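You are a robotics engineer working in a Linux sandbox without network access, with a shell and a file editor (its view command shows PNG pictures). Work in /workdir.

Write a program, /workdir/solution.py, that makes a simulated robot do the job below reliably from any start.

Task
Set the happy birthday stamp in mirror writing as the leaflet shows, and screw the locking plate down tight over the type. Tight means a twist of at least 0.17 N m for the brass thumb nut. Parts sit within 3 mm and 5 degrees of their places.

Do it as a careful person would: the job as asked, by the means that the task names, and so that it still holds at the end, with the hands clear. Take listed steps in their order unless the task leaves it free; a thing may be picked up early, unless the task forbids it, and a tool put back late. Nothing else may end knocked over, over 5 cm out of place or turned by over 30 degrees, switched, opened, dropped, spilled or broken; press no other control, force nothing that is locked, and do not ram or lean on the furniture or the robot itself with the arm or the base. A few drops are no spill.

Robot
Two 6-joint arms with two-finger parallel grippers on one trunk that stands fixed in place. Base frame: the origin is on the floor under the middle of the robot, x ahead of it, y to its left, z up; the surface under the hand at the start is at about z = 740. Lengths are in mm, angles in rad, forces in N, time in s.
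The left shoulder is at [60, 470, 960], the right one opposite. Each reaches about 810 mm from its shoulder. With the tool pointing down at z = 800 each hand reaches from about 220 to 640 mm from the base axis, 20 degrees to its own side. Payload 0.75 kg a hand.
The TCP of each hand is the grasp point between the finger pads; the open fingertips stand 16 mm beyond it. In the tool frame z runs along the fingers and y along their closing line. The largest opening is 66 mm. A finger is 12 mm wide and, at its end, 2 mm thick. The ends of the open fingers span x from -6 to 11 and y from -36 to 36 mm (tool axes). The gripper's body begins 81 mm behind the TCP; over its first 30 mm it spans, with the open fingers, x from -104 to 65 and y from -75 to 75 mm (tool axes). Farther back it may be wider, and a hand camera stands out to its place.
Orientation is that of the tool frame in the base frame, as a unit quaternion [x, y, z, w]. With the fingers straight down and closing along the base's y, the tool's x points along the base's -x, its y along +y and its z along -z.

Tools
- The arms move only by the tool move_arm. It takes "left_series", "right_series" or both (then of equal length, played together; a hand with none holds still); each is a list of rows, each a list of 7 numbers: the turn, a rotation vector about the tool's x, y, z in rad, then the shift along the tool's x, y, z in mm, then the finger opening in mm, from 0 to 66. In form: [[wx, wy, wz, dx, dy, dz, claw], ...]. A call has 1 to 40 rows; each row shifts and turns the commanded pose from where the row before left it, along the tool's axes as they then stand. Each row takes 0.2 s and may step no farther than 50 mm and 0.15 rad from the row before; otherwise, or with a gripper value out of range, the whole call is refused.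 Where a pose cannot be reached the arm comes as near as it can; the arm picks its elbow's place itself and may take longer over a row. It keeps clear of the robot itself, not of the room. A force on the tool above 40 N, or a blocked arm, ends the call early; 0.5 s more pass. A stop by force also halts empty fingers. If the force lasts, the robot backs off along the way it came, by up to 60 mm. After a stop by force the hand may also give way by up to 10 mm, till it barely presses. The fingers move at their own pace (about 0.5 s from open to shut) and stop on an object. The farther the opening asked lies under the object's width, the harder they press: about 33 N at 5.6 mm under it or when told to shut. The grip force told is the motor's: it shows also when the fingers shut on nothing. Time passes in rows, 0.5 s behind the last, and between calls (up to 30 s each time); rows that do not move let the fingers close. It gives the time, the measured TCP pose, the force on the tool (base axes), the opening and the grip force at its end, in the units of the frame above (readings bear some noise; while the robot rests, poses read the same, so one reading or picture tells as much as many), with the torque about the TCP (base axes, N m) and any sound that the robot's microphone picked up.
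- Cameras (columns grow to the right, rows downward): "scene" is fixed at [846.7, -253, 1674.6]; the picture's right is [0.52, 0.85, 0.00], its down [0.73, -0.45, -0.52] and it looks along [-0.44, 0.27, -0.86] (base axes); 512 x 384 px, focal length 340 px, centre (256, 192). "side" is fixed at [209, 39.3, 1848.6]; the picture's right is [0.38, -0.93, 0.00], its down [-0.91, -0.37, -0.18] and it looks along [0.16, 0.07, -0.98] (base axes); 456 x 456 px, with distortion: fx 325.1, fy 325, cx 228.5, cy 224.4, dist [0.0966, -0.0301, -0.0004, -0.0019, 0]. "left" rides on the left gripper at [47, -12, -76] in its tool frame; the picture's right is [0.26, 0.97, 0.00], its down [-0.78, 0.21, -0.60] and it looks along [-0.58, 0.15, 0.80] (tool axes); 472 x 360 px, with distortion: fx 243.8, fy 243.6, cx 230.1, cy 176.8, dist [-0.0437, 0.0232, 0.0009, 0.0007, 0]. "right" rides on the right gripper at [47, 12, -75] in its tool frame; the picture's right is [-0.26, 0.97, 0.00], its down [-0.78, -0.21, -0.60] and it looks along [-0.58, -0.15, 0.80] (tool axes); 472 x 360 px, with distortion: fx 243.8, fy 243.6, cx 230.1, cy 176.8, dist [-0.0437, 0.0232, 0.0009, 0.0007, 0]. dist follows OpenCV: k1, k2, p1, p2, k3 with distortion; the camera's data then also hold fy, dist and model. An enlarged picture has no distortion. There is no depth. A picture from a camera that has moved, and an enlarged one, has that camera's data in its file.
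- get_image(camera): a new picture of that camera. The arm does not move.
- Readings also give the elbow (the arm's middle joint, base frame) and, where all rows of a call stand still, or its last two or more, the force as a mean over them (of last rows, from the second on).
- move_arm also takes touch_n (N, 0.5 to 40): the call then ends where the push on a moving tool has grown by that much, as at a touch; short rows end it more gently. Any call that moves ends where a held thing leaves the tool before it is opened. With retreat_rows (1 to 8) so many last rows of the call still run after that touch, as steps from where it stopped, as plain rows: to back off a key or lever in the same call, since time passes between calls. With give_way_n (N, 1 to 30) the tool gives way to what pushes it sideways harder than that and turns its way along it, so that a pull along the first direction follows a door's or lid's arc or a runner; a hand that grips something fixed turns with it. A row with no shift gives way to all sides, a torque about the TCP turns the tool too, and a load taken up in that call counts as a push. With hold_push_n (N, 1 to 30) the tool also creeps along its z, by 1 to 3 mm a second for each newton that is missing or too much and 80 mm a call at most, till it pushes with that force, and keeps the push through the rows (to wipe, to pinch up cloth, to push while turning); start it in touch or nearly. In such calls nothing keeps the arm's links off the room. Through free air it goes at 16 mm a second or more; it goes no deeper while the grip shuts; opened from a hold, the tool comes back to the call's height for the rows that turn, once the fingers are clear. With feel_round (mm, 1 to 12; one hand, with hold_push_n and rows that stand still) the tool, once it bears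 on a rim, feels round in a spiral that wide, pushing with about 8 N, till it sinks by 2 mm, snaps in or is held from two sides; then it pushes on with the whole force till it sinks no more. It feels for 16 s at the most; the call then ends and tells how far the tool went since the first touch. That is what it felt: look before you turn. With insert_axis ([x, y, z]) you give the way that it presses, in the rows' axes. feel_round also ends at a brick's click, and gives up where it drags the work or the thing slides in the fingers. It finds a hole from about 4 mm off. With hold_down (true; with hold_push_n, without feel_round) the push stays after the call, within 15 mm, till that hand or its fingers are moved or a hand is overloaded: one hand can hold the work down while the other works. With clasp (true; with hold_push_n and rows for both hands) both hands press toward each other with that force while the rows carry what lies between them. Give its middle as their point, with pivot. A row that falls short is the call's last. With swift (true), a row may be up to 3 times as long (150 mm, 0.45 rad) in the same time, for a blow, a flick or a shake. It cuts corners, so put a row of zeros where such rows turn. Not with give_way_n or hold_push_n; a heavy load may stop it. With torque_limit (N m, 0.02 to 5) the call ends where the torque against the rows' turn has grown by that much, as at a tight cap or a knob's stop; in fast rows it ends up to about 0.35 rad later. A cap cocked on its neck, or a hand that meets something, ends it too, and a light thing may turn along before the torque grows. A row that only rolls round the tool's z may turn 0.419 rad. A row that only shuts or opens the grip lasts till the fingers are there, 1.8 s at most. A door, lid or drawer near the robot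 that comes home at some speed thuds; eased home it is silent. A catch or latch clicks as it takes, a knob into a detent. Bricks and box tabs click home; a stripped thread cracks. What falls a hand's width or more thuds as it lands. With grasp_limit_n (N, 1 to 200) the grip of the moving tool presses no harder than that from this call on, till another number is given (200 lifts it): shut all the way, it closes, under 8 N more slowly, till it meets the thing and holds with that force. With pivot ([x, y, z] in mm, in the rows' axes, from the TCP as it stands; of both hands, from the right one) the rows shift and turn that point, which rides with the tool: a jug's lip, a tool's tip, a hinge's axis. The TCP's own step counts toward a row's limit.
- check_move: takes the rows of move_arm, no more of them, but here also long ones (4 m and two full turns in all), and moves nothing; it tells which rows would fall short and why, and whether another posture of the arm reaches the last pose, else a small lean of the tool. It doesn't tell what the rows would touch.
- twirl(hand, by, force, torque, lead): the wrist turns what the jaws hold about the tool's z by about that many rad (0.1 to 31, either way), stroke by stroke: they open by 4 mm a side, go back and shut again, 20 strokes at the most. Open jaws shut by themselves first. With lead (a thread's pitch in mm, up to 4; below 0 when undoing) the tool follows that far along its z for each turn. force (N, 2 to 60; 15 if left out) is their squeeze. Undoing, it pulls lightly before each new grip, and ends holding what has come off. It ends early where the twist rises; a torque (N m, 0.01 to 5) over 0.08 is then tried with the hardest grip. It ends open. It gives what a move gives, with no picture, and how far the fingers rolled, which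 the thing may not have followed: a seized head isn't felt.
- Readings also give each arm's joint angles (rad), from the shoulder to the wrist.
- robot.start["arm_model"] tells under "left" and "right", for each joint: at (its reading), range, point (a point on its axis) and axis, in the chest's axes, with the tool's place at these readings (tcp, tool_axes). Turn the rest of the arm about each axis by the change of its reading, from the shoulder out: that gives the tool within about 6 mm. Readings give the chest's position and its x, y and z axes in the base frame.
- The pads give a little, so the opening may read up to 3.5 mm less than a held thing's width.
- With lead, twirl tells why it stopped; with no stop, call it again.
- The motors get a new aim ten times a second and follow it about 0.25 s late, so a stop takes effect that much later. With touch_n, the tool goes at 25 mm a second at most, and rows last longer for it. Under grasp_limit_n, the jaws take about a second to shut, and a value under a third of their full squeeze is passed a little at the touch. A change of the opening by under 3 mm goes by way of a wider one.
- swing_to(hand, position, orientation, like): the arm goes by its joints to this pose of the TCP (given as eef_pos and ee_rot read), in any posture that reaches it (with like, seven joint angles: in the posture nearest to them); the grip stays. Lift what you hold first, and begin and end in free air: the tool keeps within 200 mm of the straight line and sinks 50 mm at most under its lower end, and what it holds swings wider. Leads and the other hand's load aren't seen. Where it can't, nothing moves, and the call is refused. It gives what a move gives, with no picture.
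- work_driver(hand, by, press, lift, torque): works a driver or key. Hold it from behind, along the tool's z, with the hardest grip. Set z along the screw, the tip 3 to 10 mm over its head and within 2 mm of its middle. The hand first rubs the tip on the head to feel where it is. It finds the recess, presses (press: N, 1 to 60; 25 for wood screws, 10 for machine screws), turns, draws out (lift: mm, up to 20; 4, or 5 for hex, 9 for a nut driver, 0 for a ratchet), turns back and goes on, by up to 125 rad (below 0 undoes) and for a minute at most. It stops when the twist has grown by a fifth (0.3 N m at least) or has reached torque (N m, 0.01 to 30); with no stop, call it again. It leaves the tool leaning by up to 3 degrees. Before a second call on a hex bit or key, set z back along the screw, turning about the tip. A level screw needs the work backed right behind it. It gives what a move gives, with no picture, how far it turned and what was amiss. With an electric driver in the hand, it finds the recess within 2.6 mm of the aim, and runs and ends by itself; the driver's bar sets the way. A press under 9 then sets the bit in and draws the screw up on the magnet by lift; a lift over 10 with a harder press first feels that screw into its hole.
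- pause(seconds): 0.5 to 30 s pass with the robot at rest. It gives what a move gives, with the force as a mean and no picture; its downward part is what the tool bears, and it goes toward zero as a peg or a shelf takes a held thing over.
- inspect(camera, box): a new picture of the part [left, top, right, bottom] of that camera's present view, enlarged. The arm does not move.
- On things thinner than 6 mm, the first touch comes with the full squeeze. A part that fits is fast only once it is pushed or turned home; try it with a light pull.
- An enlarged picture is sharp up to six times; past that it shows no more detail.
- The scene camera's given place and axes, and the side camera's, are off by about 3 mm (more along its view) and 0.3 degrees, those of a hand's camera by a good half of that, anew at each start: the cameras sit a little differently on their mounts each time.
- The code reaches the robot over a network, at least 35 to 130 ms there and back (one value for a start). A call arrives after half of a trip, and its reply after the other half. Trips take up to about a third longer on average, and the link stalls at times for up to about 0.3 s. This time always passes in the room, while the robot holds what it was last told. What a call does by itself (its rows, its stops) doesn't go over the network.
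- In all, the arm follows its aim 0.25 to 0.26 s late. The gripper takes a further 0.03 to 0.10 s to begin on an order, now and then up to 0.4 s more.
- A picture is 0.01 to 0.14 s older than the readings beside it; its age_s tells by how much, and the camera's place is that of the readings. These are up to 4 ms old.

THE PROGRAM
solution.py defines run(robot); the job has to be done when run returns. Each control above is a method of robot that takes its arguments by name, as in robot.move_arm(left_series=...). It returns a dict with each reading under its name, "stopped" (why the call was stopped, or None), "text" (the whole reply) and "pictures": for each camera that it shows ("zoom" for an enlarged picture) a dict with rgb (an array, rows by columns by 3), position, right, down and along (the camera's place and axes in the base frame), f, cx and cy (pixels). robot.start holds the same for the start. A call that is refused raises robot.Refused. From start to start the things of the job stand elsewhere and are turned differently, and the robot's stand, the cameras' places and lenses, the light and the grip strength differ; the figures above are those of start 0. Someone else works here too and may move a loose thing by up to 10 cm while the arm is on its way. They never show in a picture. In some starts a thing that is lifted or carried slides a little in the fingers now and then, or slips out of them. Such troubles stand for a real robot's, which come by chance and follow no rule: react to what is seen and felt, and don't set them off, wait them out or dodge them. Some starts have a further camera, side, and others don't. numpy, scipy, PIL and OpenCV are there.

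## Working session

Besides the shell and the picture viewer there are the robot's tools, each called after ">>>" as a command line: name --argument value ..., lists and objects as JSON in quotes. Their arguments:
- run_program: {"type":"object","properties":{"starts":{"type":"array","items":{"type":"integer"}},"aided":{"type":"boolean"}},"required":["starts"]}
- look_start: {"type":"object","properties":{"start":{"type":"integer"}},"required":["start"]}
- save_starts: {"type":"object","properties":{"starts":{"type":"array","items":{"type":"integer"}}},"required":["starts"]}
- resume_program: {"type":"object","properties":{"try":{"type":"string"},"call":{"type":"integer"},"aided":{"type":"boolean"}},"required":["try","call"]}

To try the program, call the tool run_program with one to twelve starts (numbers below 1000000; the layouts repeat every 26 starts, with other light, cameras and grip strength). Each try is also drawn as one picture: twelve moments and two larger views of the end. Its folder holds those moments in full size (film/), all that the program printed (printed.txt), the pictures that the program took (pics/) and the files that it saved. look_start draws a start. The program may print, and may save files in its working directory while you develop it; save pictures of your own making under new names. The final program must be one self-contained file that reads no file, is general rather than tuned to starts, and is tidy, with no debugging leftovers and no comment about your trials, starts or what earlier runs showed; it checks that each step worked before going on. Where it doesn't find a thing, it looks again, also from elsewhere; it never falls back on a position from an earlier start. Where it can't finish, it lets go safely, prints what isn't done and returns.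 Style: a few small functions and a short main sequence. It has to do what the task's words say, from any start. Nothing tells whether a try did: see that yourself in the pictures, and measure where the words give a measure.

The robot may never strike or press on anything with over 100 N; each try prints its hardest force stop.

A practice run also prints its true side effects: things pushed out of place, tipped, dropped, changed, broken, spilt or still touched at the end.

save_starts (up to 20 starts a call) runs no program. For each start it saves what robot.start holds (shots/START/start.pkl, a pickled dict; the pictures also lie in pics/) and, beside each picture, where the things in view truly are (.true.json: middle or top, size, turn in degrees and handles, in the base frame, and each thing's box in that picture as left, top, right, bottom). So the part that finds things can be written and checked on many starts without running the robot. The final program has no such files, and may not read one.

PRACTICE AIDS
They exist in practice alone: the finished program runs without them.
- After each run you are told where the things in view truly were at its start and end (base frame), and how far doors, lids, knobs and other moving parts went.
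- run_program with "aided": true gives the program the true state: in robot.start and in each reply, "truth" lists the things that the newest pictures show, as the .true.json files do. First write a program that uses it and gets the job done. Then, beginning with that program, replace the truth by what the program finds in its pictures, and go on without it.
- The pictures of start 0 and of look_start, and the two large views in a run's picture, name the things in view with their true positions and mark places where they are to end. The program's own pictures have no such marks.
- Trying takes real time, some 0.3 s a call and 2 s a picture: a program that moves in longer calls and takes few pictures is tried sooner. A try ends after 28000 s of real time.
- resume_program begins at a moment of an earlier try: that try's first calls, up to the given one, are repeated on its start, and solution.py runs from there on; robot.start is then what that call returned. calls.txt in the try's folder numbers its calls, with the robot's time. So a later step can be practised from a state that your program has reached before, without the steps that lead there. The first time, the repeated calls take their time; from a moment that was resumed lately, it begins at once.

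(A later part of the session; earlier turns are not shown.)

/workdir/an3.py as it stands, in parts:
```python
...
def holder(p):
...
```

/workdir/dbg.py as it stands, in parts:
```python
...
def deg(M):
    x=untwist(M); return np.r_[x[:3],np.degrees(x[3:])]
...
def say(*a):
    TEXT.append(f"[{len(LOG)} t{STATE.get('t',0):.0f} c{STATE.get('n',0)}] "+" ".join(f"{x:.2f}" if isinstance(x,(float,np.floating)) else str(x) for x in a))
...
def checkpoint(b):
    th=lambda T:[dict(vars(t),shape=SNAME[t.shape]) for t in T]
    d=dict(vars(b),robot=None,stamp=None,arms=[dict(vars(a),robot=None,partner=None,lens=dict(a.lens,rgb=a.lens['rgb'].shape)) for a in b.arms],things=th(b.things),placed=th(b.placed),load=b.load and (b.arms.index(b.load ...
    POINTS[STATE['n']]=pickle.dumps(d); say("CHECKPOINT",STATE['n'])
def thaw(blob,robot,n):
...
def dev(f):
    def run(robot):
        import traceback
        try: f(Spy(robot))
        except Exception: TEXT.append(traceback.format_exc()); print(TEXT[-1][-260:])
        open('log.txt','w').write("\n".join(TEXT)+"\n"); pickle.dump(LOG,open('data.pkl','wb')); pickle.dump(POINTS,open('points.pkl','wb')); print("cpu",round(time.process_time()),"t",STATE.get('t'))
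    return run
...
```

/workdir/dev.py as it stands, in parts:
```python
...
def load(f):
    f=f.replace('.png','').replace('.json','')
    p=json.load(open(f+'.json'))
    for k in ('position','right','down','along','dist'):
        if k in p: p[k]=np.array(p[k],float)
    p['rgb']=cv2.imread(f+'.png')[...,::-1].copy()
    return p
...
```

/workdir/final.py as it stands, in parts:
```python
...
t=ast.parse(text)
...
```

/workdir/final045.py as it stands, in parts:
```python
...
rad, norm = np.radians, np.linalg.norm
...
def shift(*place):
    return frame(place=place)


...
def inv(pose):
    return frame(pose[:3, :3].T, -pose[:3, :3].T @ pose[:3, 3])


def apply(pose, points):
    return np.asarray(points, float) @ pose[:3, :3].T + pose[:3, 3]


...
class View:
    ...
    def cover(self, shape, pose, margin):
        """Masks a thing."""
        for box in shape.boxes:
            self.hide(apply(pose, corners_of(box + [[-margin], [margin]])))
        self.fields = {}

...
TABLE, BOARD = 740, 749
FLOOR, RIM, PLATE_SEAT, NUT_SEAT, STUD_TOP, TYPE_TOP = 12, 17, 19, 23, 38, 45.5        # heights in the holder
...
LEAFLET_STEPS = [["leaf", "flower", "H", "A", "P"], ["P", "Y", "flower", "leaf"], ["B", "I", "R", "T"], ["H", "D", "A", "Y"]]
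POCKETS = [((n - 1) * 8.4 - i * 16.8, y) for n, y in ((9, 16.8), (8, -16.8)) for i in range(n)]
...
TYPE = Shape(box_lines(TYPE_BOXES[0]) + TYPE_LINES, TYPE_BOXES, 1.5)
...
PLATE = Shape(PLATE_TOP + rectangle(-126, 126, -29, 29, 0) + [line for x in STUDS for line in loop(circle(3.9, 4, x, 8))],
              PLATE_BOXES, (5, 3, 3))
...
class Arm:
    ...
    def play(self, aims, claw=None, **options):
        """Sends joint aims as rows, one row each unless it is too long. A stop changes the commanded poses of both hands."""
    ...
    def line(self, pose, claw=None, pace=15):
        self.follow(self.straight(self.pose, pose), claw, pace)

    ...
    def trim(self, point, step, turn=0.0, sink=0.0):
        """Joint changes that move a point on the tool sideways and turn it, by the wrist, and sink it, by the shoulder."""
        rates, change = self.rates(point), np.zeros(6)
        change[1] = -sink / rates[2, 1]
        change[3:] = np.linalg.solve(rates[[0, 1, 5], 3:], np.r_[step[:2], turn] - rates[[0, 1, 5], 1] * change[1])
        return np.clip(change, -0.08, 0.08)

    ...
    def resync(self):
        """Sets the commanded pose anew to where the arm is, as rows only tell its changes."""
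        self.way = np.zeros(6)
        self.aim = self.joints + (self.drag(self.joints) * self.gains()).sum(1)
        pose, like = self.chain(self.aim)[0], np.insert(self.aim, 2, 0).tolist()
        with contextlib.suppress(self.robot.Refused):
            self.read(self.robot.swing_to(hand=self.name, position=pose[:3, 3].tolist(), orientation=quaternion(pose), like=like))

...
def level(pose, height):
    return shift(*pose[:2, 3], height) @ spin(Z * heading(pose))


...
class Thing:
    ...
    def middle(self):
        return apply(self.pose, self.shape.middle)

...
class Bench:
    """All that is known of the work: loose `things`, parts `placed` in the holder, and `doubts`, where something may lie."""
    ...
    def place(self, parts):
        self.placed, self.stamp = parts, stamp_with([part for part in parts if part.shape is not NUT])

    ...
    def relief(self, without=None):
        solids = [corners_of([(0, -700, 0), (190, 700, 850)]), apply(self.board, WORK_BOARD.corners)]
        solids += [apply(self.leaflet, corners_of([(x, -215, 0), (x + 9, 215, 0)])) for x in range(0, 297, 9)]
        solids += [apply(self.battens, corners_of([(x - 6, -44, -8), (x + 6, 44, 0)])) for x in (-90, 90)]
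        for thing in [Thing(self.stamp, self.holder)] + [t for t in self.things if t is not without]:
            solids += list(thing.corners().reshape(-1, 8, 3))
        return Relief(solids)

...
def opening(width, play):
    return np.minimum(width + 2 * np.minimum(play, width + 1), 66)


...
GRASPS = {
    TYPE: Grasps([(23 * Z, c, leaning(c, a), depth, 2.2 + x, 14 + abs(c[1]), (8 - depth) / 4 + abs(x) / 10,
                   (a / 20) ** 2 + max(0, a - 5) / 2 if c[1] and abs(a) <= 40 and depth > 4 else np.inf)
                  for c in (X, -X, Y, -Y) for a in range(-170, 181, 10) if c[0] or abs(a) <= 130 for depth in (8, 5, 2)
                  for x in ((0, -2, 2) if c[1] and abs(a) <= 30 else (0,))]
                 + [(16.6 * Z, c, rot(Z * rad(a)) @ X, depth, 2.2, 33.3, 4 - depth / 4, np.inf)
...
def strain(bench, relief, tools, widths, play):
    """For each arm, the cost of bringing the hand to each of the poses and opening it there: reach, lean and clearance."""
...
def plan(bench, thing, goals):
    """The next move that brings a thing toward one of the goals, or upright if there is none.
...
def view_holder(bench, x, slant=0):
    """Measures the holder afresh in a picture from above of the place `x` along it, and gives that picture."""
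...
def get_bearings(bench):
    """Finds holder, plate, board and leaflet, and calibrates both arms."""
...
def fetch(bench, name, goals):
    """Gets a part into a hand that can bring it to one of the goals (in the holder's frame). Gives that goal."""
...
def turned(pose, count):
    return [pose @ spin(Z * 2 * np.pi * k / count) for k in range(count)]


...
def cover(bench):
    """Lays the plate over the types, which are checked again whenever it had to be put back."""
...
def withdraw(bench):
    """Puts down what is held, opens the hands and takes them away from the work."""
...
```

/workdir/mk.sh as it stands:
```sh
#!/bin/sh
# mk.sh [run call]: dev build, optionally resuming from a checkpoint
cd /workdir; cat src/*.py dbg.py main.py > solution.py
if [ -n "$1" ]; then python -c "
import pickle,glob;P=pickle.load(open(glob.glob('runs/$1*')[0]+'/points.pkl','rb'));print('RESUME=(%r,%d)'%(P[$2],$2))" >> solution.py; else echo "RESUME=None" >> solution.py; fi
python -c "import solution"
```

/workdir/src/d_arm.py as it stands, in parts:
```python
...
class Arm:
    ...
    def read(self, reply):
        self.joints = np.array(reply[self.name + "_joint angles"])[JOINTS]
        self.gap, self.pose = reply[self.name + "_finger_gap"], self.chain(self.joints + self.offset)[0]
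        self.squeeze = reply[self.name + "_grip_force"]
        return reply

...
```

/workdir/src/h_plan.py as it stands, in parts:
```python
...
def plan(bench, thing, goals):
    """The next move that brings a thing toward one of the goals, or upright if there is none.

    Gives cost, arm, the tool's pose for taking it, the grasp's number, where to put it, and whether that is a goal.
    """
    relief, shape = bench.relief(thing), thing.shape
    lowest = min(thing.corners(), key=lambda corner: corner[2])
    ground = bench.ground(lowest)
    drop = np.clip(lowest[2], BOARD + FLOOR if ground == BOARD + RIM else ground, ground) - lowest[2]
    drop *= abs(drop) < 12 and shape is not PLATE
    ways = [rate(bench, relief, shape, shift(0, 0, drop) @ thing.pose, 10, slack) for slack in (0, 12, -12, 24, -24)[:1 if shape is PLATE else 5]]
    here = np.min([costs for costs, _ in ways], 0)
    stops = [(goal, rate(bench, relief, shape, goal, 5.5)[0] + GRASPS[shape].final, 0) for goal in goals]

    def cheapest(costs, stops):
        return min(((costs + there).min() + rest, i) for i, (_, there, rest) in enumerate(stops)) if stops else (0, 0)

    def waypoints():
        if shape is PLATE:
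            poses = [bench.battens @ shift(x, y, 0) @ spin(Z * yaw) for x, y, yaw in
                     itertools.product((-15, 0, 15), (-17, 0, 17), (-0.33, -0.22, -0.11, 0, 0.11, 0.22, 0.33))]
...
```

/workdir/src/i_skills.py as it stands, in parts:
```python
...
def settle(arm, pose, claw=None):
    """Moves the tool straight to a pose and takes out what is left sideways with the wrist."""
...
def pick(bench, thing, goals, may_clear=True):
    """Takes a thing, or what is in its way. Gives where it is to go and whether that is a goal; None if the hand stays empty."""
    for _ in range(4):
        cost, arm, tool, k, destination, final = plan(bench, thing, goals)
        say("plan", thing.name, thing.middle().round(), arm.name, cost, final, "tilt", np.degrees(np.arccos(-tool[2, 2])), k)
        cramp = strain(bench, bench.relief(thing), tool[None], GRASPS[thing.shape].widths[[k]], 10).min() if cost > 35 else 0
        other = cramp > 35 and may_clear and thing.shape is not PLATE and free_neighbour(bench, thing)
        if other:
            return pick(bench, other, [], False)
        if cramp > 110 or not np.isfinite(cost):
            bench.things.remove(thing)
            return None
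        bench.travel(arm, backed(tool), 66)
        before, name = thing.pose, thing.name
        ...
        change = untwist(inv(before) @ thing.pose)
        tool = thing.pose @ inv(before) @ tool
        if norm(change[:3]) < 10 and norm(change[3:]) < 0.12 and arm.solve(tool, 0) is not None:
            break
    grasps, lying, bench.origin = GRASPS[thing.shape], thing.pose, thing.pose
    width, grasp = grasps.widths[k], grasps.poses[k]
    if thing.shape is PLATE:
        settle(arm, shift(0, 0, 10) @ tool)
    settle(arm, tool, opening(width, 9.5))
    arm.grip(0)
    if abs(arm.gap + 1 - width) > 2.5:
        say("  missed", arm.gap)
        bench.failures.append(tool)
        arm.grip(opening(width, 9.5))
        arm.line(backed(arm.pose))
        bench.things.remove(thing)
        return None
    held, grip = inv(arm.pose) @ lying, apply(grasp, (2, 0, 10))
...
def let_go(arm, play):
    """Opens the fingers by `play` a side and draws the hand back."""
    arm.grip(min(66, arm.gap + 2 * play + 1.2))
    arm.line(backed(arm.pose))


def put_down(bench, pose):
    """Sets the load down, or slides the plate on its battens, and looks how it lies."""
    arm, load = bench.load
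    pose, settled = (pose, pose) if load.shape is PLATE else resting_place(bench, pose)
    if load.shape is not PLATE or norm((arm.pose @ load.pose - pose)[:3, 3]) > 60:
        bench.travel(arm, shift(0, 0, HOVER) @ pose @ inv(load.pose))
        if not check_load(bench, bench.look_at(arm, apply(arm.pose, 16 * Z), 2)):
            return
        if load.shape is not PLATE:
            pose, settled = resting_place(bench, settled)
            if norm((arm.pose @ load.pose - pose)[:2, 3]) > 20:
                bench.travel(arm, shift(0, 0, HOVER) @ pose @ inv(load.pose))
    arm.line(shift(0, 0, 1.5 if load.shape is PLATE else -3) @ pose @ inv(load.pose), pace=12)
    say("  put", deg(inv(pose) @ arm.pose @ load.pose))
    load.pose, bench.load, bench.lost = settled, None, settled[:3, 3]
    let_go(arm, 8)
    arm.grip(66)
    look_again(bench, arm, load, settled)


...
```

View /workdir/v/a.png

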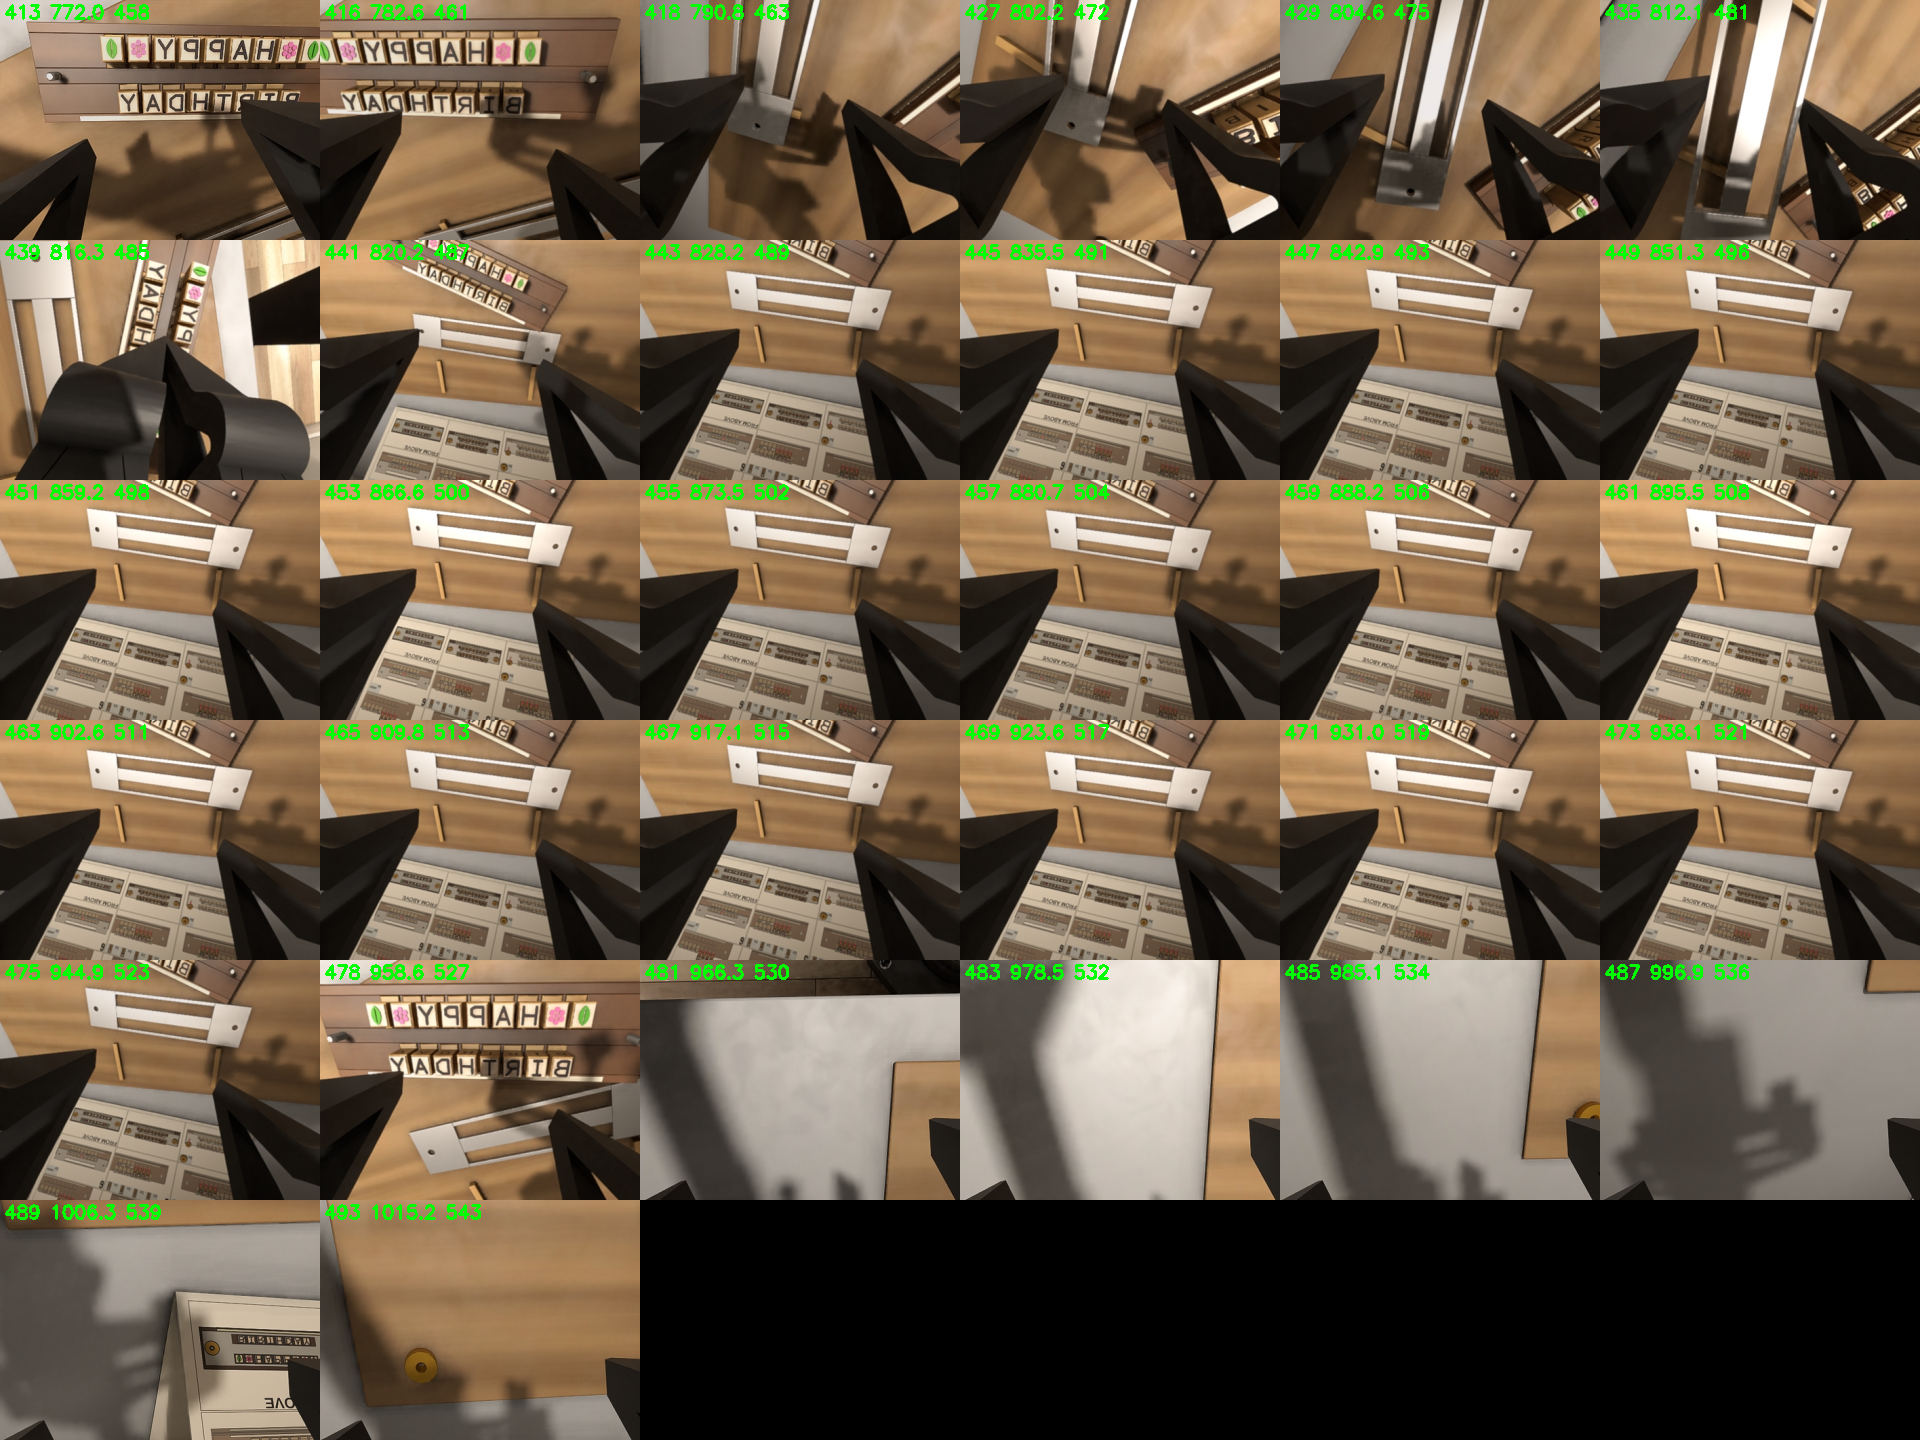

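```bash
cd /workdir && sed -n 60,185p src/d_arm.py; ls runs/043_start22; grep -n "CHECKPOINT\|plan plate" runs/043_start22/log.txt | tail -8; cat > flat.py <<'E'
import glob,pickle,sys
exec(''.join(open(f).read() for f in sorted(glob.glob('src/*.py')))+open('dbg.py').read())
P=pickle.load(open('runs/043_start22/points.pkl','rb'))
for n in sorted(P):
    b=thaw(P[n],None,n)
    if len(b.placed)==17: break
plate=next(t for t in b.things if t.shape is PLATE)
print(n,deg(b.battens),deg(b.holder))
goals=[b.holder@g for g in turned(shift(0,0,PLATE_SEAT+3.5),2)]
for dx,dz in ((0,0),(0,-3),(-78,-6),(-78,-8),(-78,-11)):
    plate.pose=shift(dx,0,dz)@b.battens
    cost,arm,tool,k,dest,final=plan(b,plate,goals)
    print(dx,dz,'cost',round(cost,1),arm.name,k,final,'w',GRASPS[PLATE].widths[k],'cramp',strain(b,b.relief(plate),tool[None],GRASPS[PLATE].widths[[k]],10).min().round(1))
E
python flat.py
```

```text
        return joints, np.c_[reach - span, span - 130, 100 * angles - 3].min(1)

    def solve(self, pose, margin=1):
        joints, room = self.solutions(pose[None])
        return joints[0] if room[0] > margin else None

    def drag(self, joints):
        """What pulls each joint off its aim: the hand's lever and the way it last turned."""
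        pose, axes, places = self.chain(joints)
        return np.c_[np.cross(axes, apply(pose, -110 * Z) - places)[:, 2] / 300, self.way]

    def gains(self):
        return np.linalg.solve(self.normal, self.moment[..., None])[..., 0]

    def play(self, aims, claw=None, **options):
        """Sends joint aims as rows, one row each unless it is too long. A stop changes the commanded poses of both hands."""
        self.claw, self.parked, rows = self.claw if claw is None else float(claw), False, []
        for start, end in zip([self.aim, *aims], aims):
            step = untwist(inv(self.chain(start)[0]) @ self.chain(end)[0])
            n = 1 + int(max(norm(step[:3]) / 48, norm(step[3:]) / (0.145 if any((end - start)[:5]) else 0.41)))
            rows += [[*(np.r_[step[3:], rot(-step[3:] * k / n) @ step[:3]] / n).round(7).tolist(), self.claw] for k in range(n)]
        self.aim = aims[-1]
        for i in range(0, len(rows), 40):
            reply = self.partner.read(self.read(self.robot.move_arm(**{self.name + "_series": rows[i:i + 40]}, **options)))
            if reply["stopped"]:
                say("stopped", reply["stopped"])
                self.resync()
                self.partner.resync()
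                break
        return reply

    def follow(self, path, claw=None, pace=40):
        """Goes through joint readings, easing out, with aims that allow for sag and friction."""
        path = np.array([self.joints, *path])
        fine = np.concatenate([np.linspace(a, b, 4, endpoint=False) for a, b in zip(path, path[1:])] + [path[-1:]])
        poses = [self.chain(joints)[0] for joints in fine]
        steps = np.array([untwist(inv(a) @ b) for a, b in zip(poses, poses[1:])])
        rows = np.r_[0, np.cumsum(np.maximum(norm(steps[:, :3], axis=1) / pace, norm(steps[:, 3:], axis=1) / 0.125))]
        ease = min(1, rows[-1]) * np.array([0.4, 0.1, 0])
        marks = np.r_[np.linspace(0, max(rows[-1] - 1, 0), int(np.ceil(rows[-1])))[1:], rows[-1] - ease]
        gains, anchor, aims = self.gains(), self.joints.copy(), []
        for joints in np.array([np.interp(marks, rows, column) for column in fine.T]).T:
            turning = abs(joints - anchor) > 0.002
            self.way[turning], anchor[turning] = np.sign(joints - anchor)[turning], joints[turning]
            if not aims:
                aims.append(self.joints + (self.drag(self.joints) * gains).sum(1))
            aims.append(joints + (self.drag(joints) * gains).sum(1))
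        if self.play(aims, claw)["stopped"]:
            return
        if abs(self.joints - path[-1]).max() > (0.022 if pace >= 40 else 0.05):
            say("resync", pace, (self.joints - path[-1]) * 1e3)
            self.resync()
            if pace >= 40:
                self.follow(path[-1:], pace=15)
        elif pace >= 40:
            drag = self.drag(self.joints) * (abs(path[-1] - path[-2]) > 0.01)[:, None]
            self.normal += drag[:, :, None] * drag[:, None]
            self.moment += drag * (self.aim - self.joints)[:, None]

    def straight(self, start, end):
        """Joint readings along the straight line between two tool poses, as far as it is in reach."""
        step = untwist(inv(start) @ end)
        n = 1 + int(max(norm(step[:3]) / 12, norm(step[3:]) / 0.1))
        joints, room = self.solutions(np.array([start @ twist(step * k / n) for k in range(1, n + 1)]))
        return list(joints[room > -8]) or [self.joints]

    def line(self, pose, claw=None, pace=15):
        self.follow(self.straight(self.pose, pose), claw, pace)

    def rates(self, point):
        """How a point on the tool shifts and turns with each joint."""
        _, axes, places = self.chain(self.joints + self.offset)
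        return np.c_[np.cross(axes, point - places), axes].T

    def trim(self, point, step, turn=0.0, sink=0.0):
        """Joint changes that move a point on the tool sideways and turn it, by the wrist, and sink it, by the shoulder."""
        rates, change = self.rates(point), np.zeros(6)
        change[1] = -sink / rates[2, 1]
        change[3:] = np.linalg.solve(rates[[0, 1, 5], 3:], np.r_[step[:2], turn] - rates[[0, 1, 5], 1] * change[1])
        return np.clip(change, -0.08, 0.08)

    def nudge(self, change, rows=1):
        """Turns joints by small amounts, against their friction, and leaves them all at ease so that none creeps on."""
        friction, way = self.gains()[:, 1], np.sign(change) * (abs(change) > 0.001)
        start, self.way = self.aim - self.way * friction, np.zeros(6)
        pushed = np.linspace(start, start + change, rows + 1)[1:] + way * friction
        return self.play([*pushed, pushed[-1], start + change])

    def relax(self, ease):
        """Stops pressing: the aims come to where the joints are, but for `ease`, by which they differ in free air."""
        self.way = np.zeros(6)
        return self.play([self.joints + ease])

    def wiggle_down(self, point, miss, turn, depth, radius, sway):
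        """Moves a point on the tool by `miss`, then presses it `depth` deeper while the wrist circles for the opening."""
        start = self.aim + self.trim(point, miss, turn, -miss[2])
        start[1] += (1 - self.way[1]) * self.gains()[1, 1]
        self.way[1], sink, aims = 1, self.trim(point, 0 * X, 0, depth), [(self.aim + start) / 2, start]
        for k in range(15):
            size, share = min(1, (k + 2) / 8, (14 - k) / 2), np.full(6, k / 14)
            share[1] = min(1, (k + 1) * 1.7 / depth)
            aims.append(start + sink * share + size * self.trim(point, rot(Z * k * 1.05) @ X * radius, sway * np.sin(k * 1.7)))
        return self.play(aims)

    def rolled(self):
        return self.aim[5] * self.side

    def roll(self, angle, step, claw, **options):
        """Sets the fingers, then turns the last joint alone to `angle`, counted clockwise from above."""
        change = (angle - self.rolled()) * self.side
        turns = np.linspace(0, change, 1 + int(np.ceil(abs(change) / step)))
        return self.play([self.aim + np.eye(6)[5] * turn for turn in turns], claw, **options)

    def resync(self):
        """Sets the commanded pose anew to where the arm is, as rows only tell its changes."""
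        self.way = np.zeros(6)
        self.aim = self.joints + (self.drag(self.joints) * self.gains()).sum(1)
        pose, like = self.chain(self.aim)[0], np.insert(self.aim, 2, 0).tolist()
        with contextlib.suppress(self.robot.Refused):
            self.read(self.robot.swing_to(hand=self.name, position=pose[:3, 3].tolist(), orientation=quaternion(pose), like=like))

    def grip(self, claw):
        self.play([self.aim] * 2, claw)

    def look(self, point, zoom):
        """An enlarged picture round a point, with the fingers masked."""
calls.txt
data.pkl
film.png
log.txt
points.pkl
printed.txt
solution.py
9:[36 t215 c87] CHECKPOINT 87
10:[36 t215 c87] plan plate [588.  40. 759.] left 20.68 False tilt 15.57 317
17:[38 t234 c99] plan plate [568.  54. 761.] left 3.50 True tilt 30.16 115
45:[47 t269 c125] CHECKPOINT 125
83:[61 t412 c173] CHECKPOINT 173
125:[75 t560 c226] CHECKPOINT 226Traceback (most recent call last):
  File "/workdir/flat.py", line 7, in <module>
    plate=next(t for t in b.things if t.shape is PLATE)
StopIteration
```

View /workdir/runs/047_start230/pics/481_zoom.png

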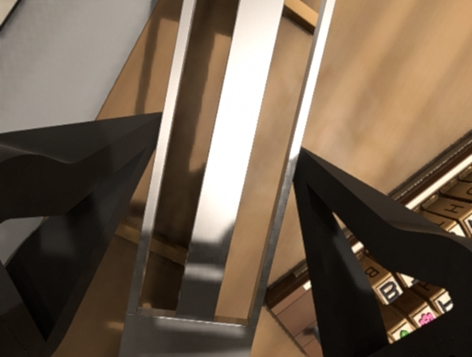

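```bash
cd /workdir && sed -i 's/    if len(b.placed)==17: break/    break/' flat.py && echo BEFORE && python flat.py && python - <<'E'
p='src/h_plan.py'; s=open(p).read()
s=s.replace("""    drop *= abs(drop) < 12 and shape is not PLATE
""","""    drop *= abs(drop) < 12
    if shape is PLATE:        # off its battens it counts as raised: the fingertips then bear on the board beside it
        drop = max(BOARD + 8 - thing.middle()[2], 0)
""")
open(p,'w').write(s)
p='src/i_skills.py'; s=open(p).read()
s=s.replace("""    if load.shape is not PLATE or norm((arm.pose @ load.pose - pose)[:3, 3]) > 60:
""","""    way = (pose - arm.pose @ load.pose)[:3, 3]
    if load.shape is not PLATE or norm(way) > (40 if way[2] > 5 else 60):
""")
open(p,'w').write(s)
E
echo AFTER; python flat.py
cp main.py main_full.py
cat > main.py <<'E'
import traceback
def run(robot):
    bench=Bench(robot); get_bearings(bench); checkpoint(bench)
run=dev(run)
E
./mk.sh
```

```text
BEFORE
87 [587.89  40.42 757.     0.     0.    89.88] [407.93  21.38 749.     0.     0.    68.55]
0 0 cost 19.7 left 317 False w 5.3 cramp 2.3
0 -3 cost 29.7 left 160 False w 58.0 cramp 16.1
-78 -6 cost 74.3 left 101 True w 58.0 cramp 73.3
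-78 -8 cost 125.9 left 101 True w 58.0 cramp 124.9
-78 -11 cost 126.0 left 101 True w 58.0 cramp 125.0
AFTER
87 [587.89  40.42 757.     0.     0.    89.88] [407.93  21.38 749.     0.     0.    68.55]
0 0 cost 19.7 left 317 False w 5.3 cramp 2.3
0 -3 cost 21.7 left 317 False w 5.3 cramp 23.9
-78 -6 cost 2.1 left 101 True w 58.0 cramp 73.3
-78 -8 cost 2.1 left 101 True w 58.0 cramp 124.9
-78 -11 cost 2.1 left 101 True w 58.0 cramp 125.0
```

>>> resume_program --try "047_start230" --call 1

```text
start 230: the program ran to its end; ended at 1 s after 0 calls; force stops 0; side effects: none; picture: runs/048_start230/film.png
truly, at the start (base frame, mm): greeting stamp holder middle [410.0, 19.0, 768.0], turned 68.0 degrees; leaf type middle [581.0, 260.0, 766.0], turned 76.0 degrees; flower type middle [462.0, 369.0, 766.0], turned -172.0 degrees; letter h type middle [301.0, 66.0, 757.0], turned 47.0 degrees; letter a type middle [558.0, 295.0, 766.0], turned 93.0 degrees; letter p type middle [297.0, 106.0, 757.0], turned 162.0 degrees; letter p type middle [606.0, 315.0, 766.0], turned -130.0 degrees; letter y type middle [606.0, -212.0, 766.0], turned -12.0 degrees; flower type middle [383.0, 410.0, 757.0], turned -173.0 degrees; leaf type middle [354.0, 181.0, 766.0], turned 138.0 degrees; letter b type middle [529.0, -52.0, 766.0], turned -127.0 degrees; letter i type middle [340.0, -166.0, 766.0], turned 145.0 degrees; letter r type middle [380.0, 364.0, 766.0], turned 63.0 degrees; letter t type middle [368.0, -368.0, 757.0], turned 169.0 degrees; letter h type middle [510.0, -213.0, 766.0], turned 121.0 degrees; letter d type middle [386.0, 458.0, 757.0], turned -34.0 degrees
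truly, at the end (base frame, mm): greeting stamp holder middle [410.0, 19.0, 768.0], turned 68.0 degrees; leaf type middle [581.0, 260.0, 766.0], turned 76.0 degrees; flower type middle [462.0, 369.0, 766.0], turned -172.0 degrees; letter h type middle [301.0, 66.0, 757.0], turned 47.0 degrees; letter a type middle [558.0, 295.0, 766.0], turned 93.0 degrees; letter p type middle [297.0, 106.0, 757.0], turned 162.0 degrees; letter p type middle [606.0, 315.0, 766.0], turned -130.0 degrees; letter y type middle [606.0, -212.0, 766.0], turned -12.0 degrees; flower type middle [383.0, 410.0, 757.0], turned -173.0 degrees; leaf type middle [354.0, 181.0, 766.0], turned 138.0 degrees; letter b type middle [529.0, -52.0, 766.0], turned -127.0 degrees; letter i type middle [340.0, -166.0, 766.0], turned 145.0 degrees; letter r type middle [380.0, 364.0, 766.0], turned 63.0 degrees; letter t type middle [368.0, -368.0, 757.0], turned 169.0 degrees; letter h type middle [510.0, -213.0, 766.0], turned 121.0 degrees; letter d type middle [386.0, 458.0, 757.0], turned -34.0 degrees
eft")]
                                    ~~~^^^^^^^^^^^^^
  File "solution.py", line 418, in __init__
    self.aim, self.lens = self.joints, robot.start["pictures"][name]
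                                       ~~~~~~~~~~~~~~~~~~~~~~~^^^^^^
KeyError: 'right'

cpu 1 t None
```

```bash
cd /workdir && grep -n "robot.start" src/*.py && python - <<'E'
p='src/i_skills.py'; s=open(p).read()
a="""cramp = strain(bench, bench.relief(thing), tool[None], GRASPS[thing.shape].widths[[k]], 10).min() if cost > 35 else 0"""
assert a in s
s=s.replace(a,"""cramp = min(cost, strain(bench, bench.relief(thing), tool[None], GRASPS[thing.shape].widths[[k]], 10).min())""")
open(p,'w').write(s)
E
cat > main.py <<'E'
import traceback
def run(robot):
    pics={}
    for c in ("scene","side","left","right"):
        try: pics[c]=robot.get_image(camera=c)["pictures"][c]
        except Exception: pass
    robot.start=dict(robot.start,pictures=pics)
    bench=Bench(robot); get_bearings(bench); checkpoint(bench)
run=dev(run)
E
./mk.sh; sed -n 12,32p src/d_arm.py
```

```text
src/d_arm.py:22:        model = robot.start["arm_model"][name]
src/d_arm.py:24:        self.shoulder = np.add(model["point"][1], np.round(robot.start["chest position"]))
src/d_arm.py:27:        self.read(robot.start)
src/d_arm.py:28:        self.aim, self.lens = self.joints, robot.start["pictures"][name]
src/e_calib.py:8:    for name in sorted(set(robot.start["pictures"]) & {"scene", "side"}):
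src/e_calib.py:9:        picture = robot.start["pictures"][name]

def quaternion(pose):
    vector = untwist(pose)[3:]
    return [*map(float, vector * np.sinc(norm(vector) / 2 / np.pi) / 2), float(np.cos(norm(vector) / 2))]


class Arm:
    """One arm. Poses are true ones: `offset` and `mount` hold what calibration found."""

    def __init__(self, robot, name):
        model = robot.start["arm_model"][name]
        self.robot, self.name, self.side = robot, name, 1 if name == "right" else -1
        self.shoulder = np.add(model["point"][1], np.round(robot.start["chest position"]))
        self.limits = np.array(model["range"])[JOINTS].T
        self.offset, self.way, self.claw, self.parked, self.partner = np.zeros(6), np.zeros(6), 66, False, None
        self.read(robot.start)
        self.aim, self.lens = self.joints, robot.start["pictures"][name]
        self.mount = self.nominal_mount = inv(self.pose) @ camera_pose(self.lens)
        self.normal = np.tile(np.eye(2) * 2, (6, 1, 1))
        self.moment = 2 * np.c_[SAG * 300, FRICTION]
```

>>> resume_program --try "047_start230" --call 1

```text
start 230: the program ran to its end; ended at 103 s after 40 calls; force stops 0; side effects: none; picture: runs/049_start230/film.png
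truly, at the start (base frame, mm): greeting stamp holder middle [410.0, 19.0, 768.0], turned 68.0 degrees; leaf type middle [581.0, 260.0, 766.0], turned 76.0 degrees; flower type middle [462.0, 369.0, 766.0], turned -172.0 degrees; letter h type middle [301.0, 66.0, 757.0], turned 47.0 degrees; letter a type middle [558.0, 295.0, 766.0], turned 93.0 degrees; letter p type middle [297.0, 106.0, 757.0], turned 162.0 degrees; letter p type middle [606.0, 315.0, 766.0], turned -130.0 degrees; letter y type middle [606.0, -212.0, 766.0], turned -12.0 degrees; flower type middle [383.0, 410.0, 757.0], turned -173.0 degrees; leaf type middle [354.0, 181.0, 766.0], turned 138.0 degrees; letter b type middle [529.0, -52.0, 766.0], turned -127.0 degrees; letter i type middle [340.0, -166.0, 766.0], turned 145.0 degrees; letter r type middle [380.0, 364.0, 766.0], turned 63.0 degrees; letter t type middle [368.0, -368.0, 757.0], turned 169.0 degrees; letter h type middle [510.0, -213.0, 766.0], turned 121.0 degrees; letter d type middle [386.0, 458.0, 757.0], turned -34.0 degrees
truly, at the end (base frame, mm): greeting stamp holder middle [410.0, 19.0, 768.0], turned 68.0 degrees; leaf type middle [581.0, 260.0, 766.0], turned 76.0 degrees; flower type middle [462.0, 369.0, 766.0], turned -172.0 degrees; letter h type middle [301.0, 66.0, 757.0], turned 47.0 degrees; letter a type middle [558.0, 295.0, 766.0], turned 93.0 degrees; letter p type middle [297.0, 106.0, 757.0], turned 162.0 degrees; letter p type middle [606.0, 315.0, 766.0], turned -130.0 degrees; letter y type middle [606.0, -212.0, 766.0], turned -12.0 degrees; flower type middle [383.0, 410.0, 757.0], turned -173.0 degrees; leaf type middle [354.0, 181.0, 766.0], turned 138.0 degrees; letter b type middle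 [529.0, -52.0, 766.0], turned -127.0 degrees; letter i type middle [340.0, -166.0, 766.0], turned 145.0 degrees; letter r type middle [380.0, 364.0, 766.0], turned 63.0 degrees; letter t type middle [368.0, -368.0, 757.0], turned 169.0 degrees; letter h type middle [510.0, -213.0, 766.0], turned 121.0 degrees; letter d type middle [386.0, 458.0, 757.0], turned -34.0 degrees
cpu 38 t 103.0
```

```bash
cd /workdir && tail -3 runs/049_start230/log.txt && cat > main.py <<'E'
import traceback
def restore(robot):
    bench=thaw(RESUME[0],robot,440)
    for arm in bench.arms:
        arm.read(robot.start); arm.parked=False; arm.claw=66; arm.resync()
    bench.place([Thing(TYPE,shift(*p,FLOOR),n) for n,p in zip(sum(LEAFLET_STEPS,[]),POCKETS)])
    bench.things=[]; bench.lost=bench.battens[:3,3]-70*X
    bench.holder=shift(-7,4,0)@bench.holder
    view_holder(bench,0)
    return bench
def run(robot):
    bench=restore(robot)
    cover(bench)
    withdraw(bench)
run=dev(run)
E
./mk.sh 049 40
```

```text
[2 t48 c17] resync 40 [  0.35  12.37 -22.05  -4.07  10.33  -3.19]
[12 t103 c40] cal [408.8   20.3  749.     0.     0.    69.29] [0.43 0.44 0.42 0.3  0.28 0.27] 12
[12 t103 c40] CHECKPOINT 40
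```

>>> resume_program --try "047_start230" --call 440

```text
start 230: the program ran to its end; ended at 900 s after 55 calls; force stops 0; side effects: none; picture: runs/050_start230/film.png
truly, at the start (base frame, mm): greeting stamp holder middle [410.0, 19.0, 768.0], turned 68.0 degrees; leaf type middle [581.0, 260.0, 766.0], turned 76.0 degrees; flower type middle [462.0, 369.0, 766.0], turned -172.0 degrees; letter h type middle [301.0, 66.0, 757.0], turned 47.0 degrees; letter a type middle [558.0, 295.0, 766.0], turned 93.0 degrees; letter p type middle [297.0, 106.0, 757.0], turned 162.0 degrees; letter p type middle [606.0, 315.0, 766.0], turned -130.0 degrees; letter y type middle [606.0, -212.0, 766.0], turned -12.0 degrees; flower type middle [383.0, 410.0, 757.0], turned -173.0 degrees; leaf type middle [354.0, 181.0, 766.0], turned 138.0 degrees; letter b type middle [529.0, -52.0, 766.0], turned -127.0 degrees; letter i type middle [340.0, -166.0, 766.0], turned 145.0 degrees; letter r type middle [380.0, 364.0, 766.0], turned 63.0 degrees; letter t type middle [368.0, -368.0, 757.0], turned 169.0 degrees; letter h type middle [510.0, -213.0, 766.0], turned 121.0 degrees; letter d type middle [386.0, 458.0, 757.0], turned -34.0 degrees
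truly, at the end (base frame, mm): greeting stamp holder middle [402.0, 26.0, 768.0], turned 67.0 degrees; leaf type middle [359.0, -30.0, 778.0], turned 67.0 degrees; flower type middle [366.0, -14.0, 778.0], turned -113.0 degrees; letter h type middle [399.0, 64.0, 778.0], turned -113.0 degrees; letter a type middle [392.0, 48.0, 778.0], turned 67.0 degrees; letter p type middle [386.0, 33.0, 778.0], turned 67.0 degrees; letter p type middle [379.0, 17.0, 778.0], turned 67.0 degrees; letter y type middle [372.0, 2.0, 778.0], turned 67.0 degrees; flower type middle [406.0, 80.0, 778.0], turned 67.0 degrees; leaf type middle [412.0, 95.0, 778.0], turned 67.0 degrees; letter b type middle [440.0, 74.0, 778.0], turned 67.0 degrees; letter i type middle [434.0, 59.0, 778.0], turned 67.0 degrees; letter r type middle [427.0, 43.0, 778.0], turned 67.0 degrees; letter t type middle [420.0, 27.0, 778.0], turned 67.0 degrees; letter h type middle [414.0, 12.0, 778.0], turned -113.0 degrees; letter d type middle [407.0, -4.0, 778.0], turned 67.0 degrees
cpu 17 t 900.1
```

```bash
cd /workdir && cut -c1-200 runs/050_start230/log.txt
```

```text
[0 t825 c445]   holder 0.63 [ 0.6  -0.49  0.42  0.21 -0.14 -1.65]
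[1 t825 c445] CHECKPOINT 445
[2 t829 c447] locate plate 0.82 [506.32  33.1  749.32  -0.23  -0.34  84.34]
[2 t829 c447] plan plate [506.  33. 751.] left 4.31 True tilt 20.08 101
[3 t838 c449]   hover 0.83 [ 0.94 -0.61  1.69  1.12  0.24  0.13]
[3 t840 c450]   settle [ 0.97  1.56 -0.09]
[3 t842 c452]   settle [-0.47  0.86 -2.27]
[3 t844 c453]   settle [-1.58  0.86 -2.06]
[3 t848 c457]   GONE 0.00
[4 t848 c457] plan plate [507.  34. 753.] left 3.75 True tilt 20.27 101
[5 t850 c459]   hover 0.85 [ 2.82 -0.1  -0.2   0.39 -0.   -1.1 ]
[5 t852 c460]   settle [ 0.17  1.44 -2.39]
[5 t853 c461]   settle [2.66 0.46 1.53]
[5 t855 c463]   settle [ 0.87  2.16 -1.71]
[5 t860 c467]   held 0.71 [-0.25  0.49 -0.45  0.05  0.16  0.3 ] 58.20
[6 t862 c469]   held 0.64 [ 0.42  0.03 -0.37  0.15 -0.07  0.09] 58.20
[6 t862 c469]   holder 0.53 [-0.18  0.07  0.41  0.04  0.    0.28]
[6 t862 c469]    load [ 1.1   0.93 57.19  0.75 -0.38 -0.3 ]
[7 t865 c472]   held 0.70 [-0.13  0.12 -0.06  0.02 -0.18 -0.12] 58.20
[7 t865 c472]   holder 0.58 [ 0.09  0.46 -0.75  0.42 -0.11  0.07]
[7 t865 c472]    load [-1.62 -3.36 30.97 -1.06  0.15 -0.33]
[8 t865 c472]   line [ 0.49  0.8  -0.19] 5.71
[8 t867 c474]   held 0.71 [-0.1   0.03 -0.02  0.   -0.09 -0.02] 58.20
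[8 t867 c474]   holder 0.59 [-0.14 -0.17  0.02  0.34 -0.08  0.  ]
[8 t867 c474]    load [-1.25 -3.24 30.81 -1.   -0.03 -0.12]
[9 t867 c474]   line [ 0.14  0.72 -0.06] 2.15
[9 t869 c476]   held 0.69 [-0.06 -0.03  0.02 -0.01 -0.03 -0.02] 58.20
[9 t869 c476]   holder 0.56 [-0.12  0.02 -0.13  0.19  0.16  0.17]
[9 t869 c476]    load [-1.3  -0.91 30.72 -0.37 -0.01 -0.29]
[10 t869 c476]   line [ 0.19 -1.59 -0.06] 5.03
[10 t870 c478]   held 0.74 [-0.01 -0.03  0.07  0.03  0.05  0.01] 58.20
[10 t870 c478]   holder 0.58 [-0.12  0.05  0.16  0.31  0.03 -0.15]
[10 t870 c478]    load [-0.83 -2.95 30.76 -0.62 -0.08  0.53]
[11 t870 c478]   line [-0.28  0.45  0.09] -9.31
[11 t872 c480]   held 0.71 [-0.03  0.04  0.    0.   -0.03 -0.01] 58.20
[11 t872 c480]   holder 0.60 [-0.03 -0.11  0.04  0.39  0.14  0.09]
[11 t872 c480]    load [-1.23 -2.29 30.86 -0.75  0.   -0.35]
[12 t872 c480]   line [ 0.11 -0.24 -0.04] 6.02
[12 t875 c482]   held 0.70 [-0.03 -0.06  0.   -0.01  0.05  0.04] 58.20
[12 t875 c482]   holder 0.63 [ 0.03 -0.2   0.89  0.09  0.06 -0.09]
[12 t875 c482]    load [ 0.1   0.98 19.05  0.31 -0.41 -0.16]
[13 t880 c485]   held 0.69 [-0.08 -0.13  0.07  0.03  0.08  0.04] 58.20
[13 t880 c485]   holder 0.65 [ 1.03  1.11 -1.22  0.1  -0.   -0.01]
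[13 t880 c485]    load [-1.21 -0.92 14.95  0.54 -0.45 -0.08]
[14 t886 c488]   held 0.69 [ 0.02  0.16 -0.11 -0.08 -0.09 -0.07] 58.20
[14 t886 c488]   holder 0.62 [0.19 0.72 0.48 0.01 0.09 0.13]
[14 t886 c488]    load [-1.11  0.77  8.39  0.97 -0.87 -0.16]
[15 t892 c491]   held 0.69 [-0.04  0.09  0.17 -0.07  0.05  0.11] 58.20
[15 t892 c491]   holder 0.65 [ 0.72  0.73 -0.42 -0.15  0.02 -0.06]
[15 t892 c491]    load [-0.83  1.01 -1.98  1.19 -1.12  0.05]
[16 t895 c494]   holder 0.64 [-0.14 -0.21  0.44 -0.34  0.02 -0.08]
[17 t895 c494] SET plate 0.75 [-1.09  1.11  1.47 -0.06  0.42  0.  ] 0 None
```

```bash
cd /workdir && python - <<'E'
p='src/i_skills.py'; s=open(p).read()
a="""    settle(arm, tool, opening(width, 9.5))
"""
assert a in s
s=s.replace(a,a+"""    if thing.shape is PLATE and thing.middle()[2] < BOARD + 6:
        arm.play([arm.aim + arm.trim(apply(arm.pose, 16 * Z), 0 * X, sink=STATE["press"])])
""")
open(p,'w').write(s)
s=open('main.py').read()
s=s[:s.index('def run')]+'''def run(robot):
    bench=restore(robot); goals=turned(shift(0,0,PLATE_SEAT+3.5),2)
    for press in (4,0,8,4,0,8,4):
        STATE["press"]=press; say("PRESS",press)
        fetch(bench,"plate",goals); arm,load=bench.load
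        tips=apply(inv(load.pose),[(x,y,16) for y in(-29,29) for x in(-4,7.5)])
        say("DEPTH",press,4-tips[:,2])
        arm.line(shift(0,0,1)@level(bench.origin,BOARD)@inv(load.pose),pace=12)
        load.pose,bench.load=level(bench.origin,BOARD),None; let_go(arm,8); bench.things.append(load)
run=dev(run)
'''
open('main.py','w').write(s)
E
./mk.sh 049 40
```

```text
(no output)
```

>>> resume_program --try "047_start230" --call 440

```text
start 230: the program ran to its end; ended at 957 s after 101 calls; force stops 0; side effects: none; picture: runs/051_start230/film.png
truly, at the start (base frame, mm): greeting stamp holder middle [410.0, 19.0, 768.0], turned 68.0 degrees; leaf type middle [581.0, 260.0, 766.0], turned 76.0 degrees; flower type middle [462.0, 369.0, 766.0], turned -172.0 degrees; letter h type middle [301.0, 66.0, 757.0], turned 47.0 degrees; letter a type middle [558.0, 295.0, 766.0], turned 93.0 degrees; letter p type middle [297.0, 106.0, 757.0], turned 162.0 degrees; letter p type middle [606.0, 315.0, 766.0], turned -130.0 degrees; letter y type middle [606.0, -212.0, 766.0], turned -12.0 degrees; flower type middle [383.0, 410.0, 757.0], turned -173.0 degrees; leaf type middle [354.0, 181.0, 766.0], turned 138.0 degrees; letter b type middle [529.0, -52.0, 766.0], turned -127.0 degrees; letter i type middle [340.0, -166.0, 766.0], turned 145.0 degrees; letter r type middle [380.0, 364.0, 766.0], turned 63.0 degrees; letter t type middle [368.0, -368.0, 757.0], turned 169.0 degrees; letter h type middle [510.0, -213.0, 766.0], turned 121.0 degrees; letter d type middle [386.0, 458.0, 757.0], turned -34.0 degrees
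truly, at the end (base frame, mm): greeting stamp holder middle [400.0, 24.0, 768.0], turned 68.0 degrees; leaf type middle [359.0, -33.0, 778.0], turned 68.0 degrees; flower type middle [365.0, -17.0, 778.0], turned -111.0 degrees; letter h type middle [397.0, 62.0, 778.0], turned -112.0 degrees; letter a type middle [391.0, 46.0, 778.0], turned 68.0 degrees; letter p type middle [384.0, 30.0, 778.0], turned 68.0 degrees; letter p type middle [378.0, 14.0, 778.0], turned 69.0 degrees; letter y type middle [372.0, -1.0, 778.0], turned 68.0 degrees; flower type middle [403.0, 77.0, 778.0], turned 68.0 degrees; leaf type middle [409.0, 93.0, 778.0], turned 68.0 degrees; letter b type middle [437.0, 74.0, 778.0], turned 69.0 degrees; letter r type middle [425.0, 41.0, 778.0], turned 68.0 degrees; letter t type middle [419.0, 26.0, 778.0], turned 68.0 degrees; letter h type middle [412.0, 10.0, 778.0], turned -112.0 degrees; letter d type middle [406.0, -6.0, 778.0], turned 69.0 degrees; letter a type middle [400.0, -22.0, 778.0], turned 69.0 degrees
cpu 15 t 957.3
```

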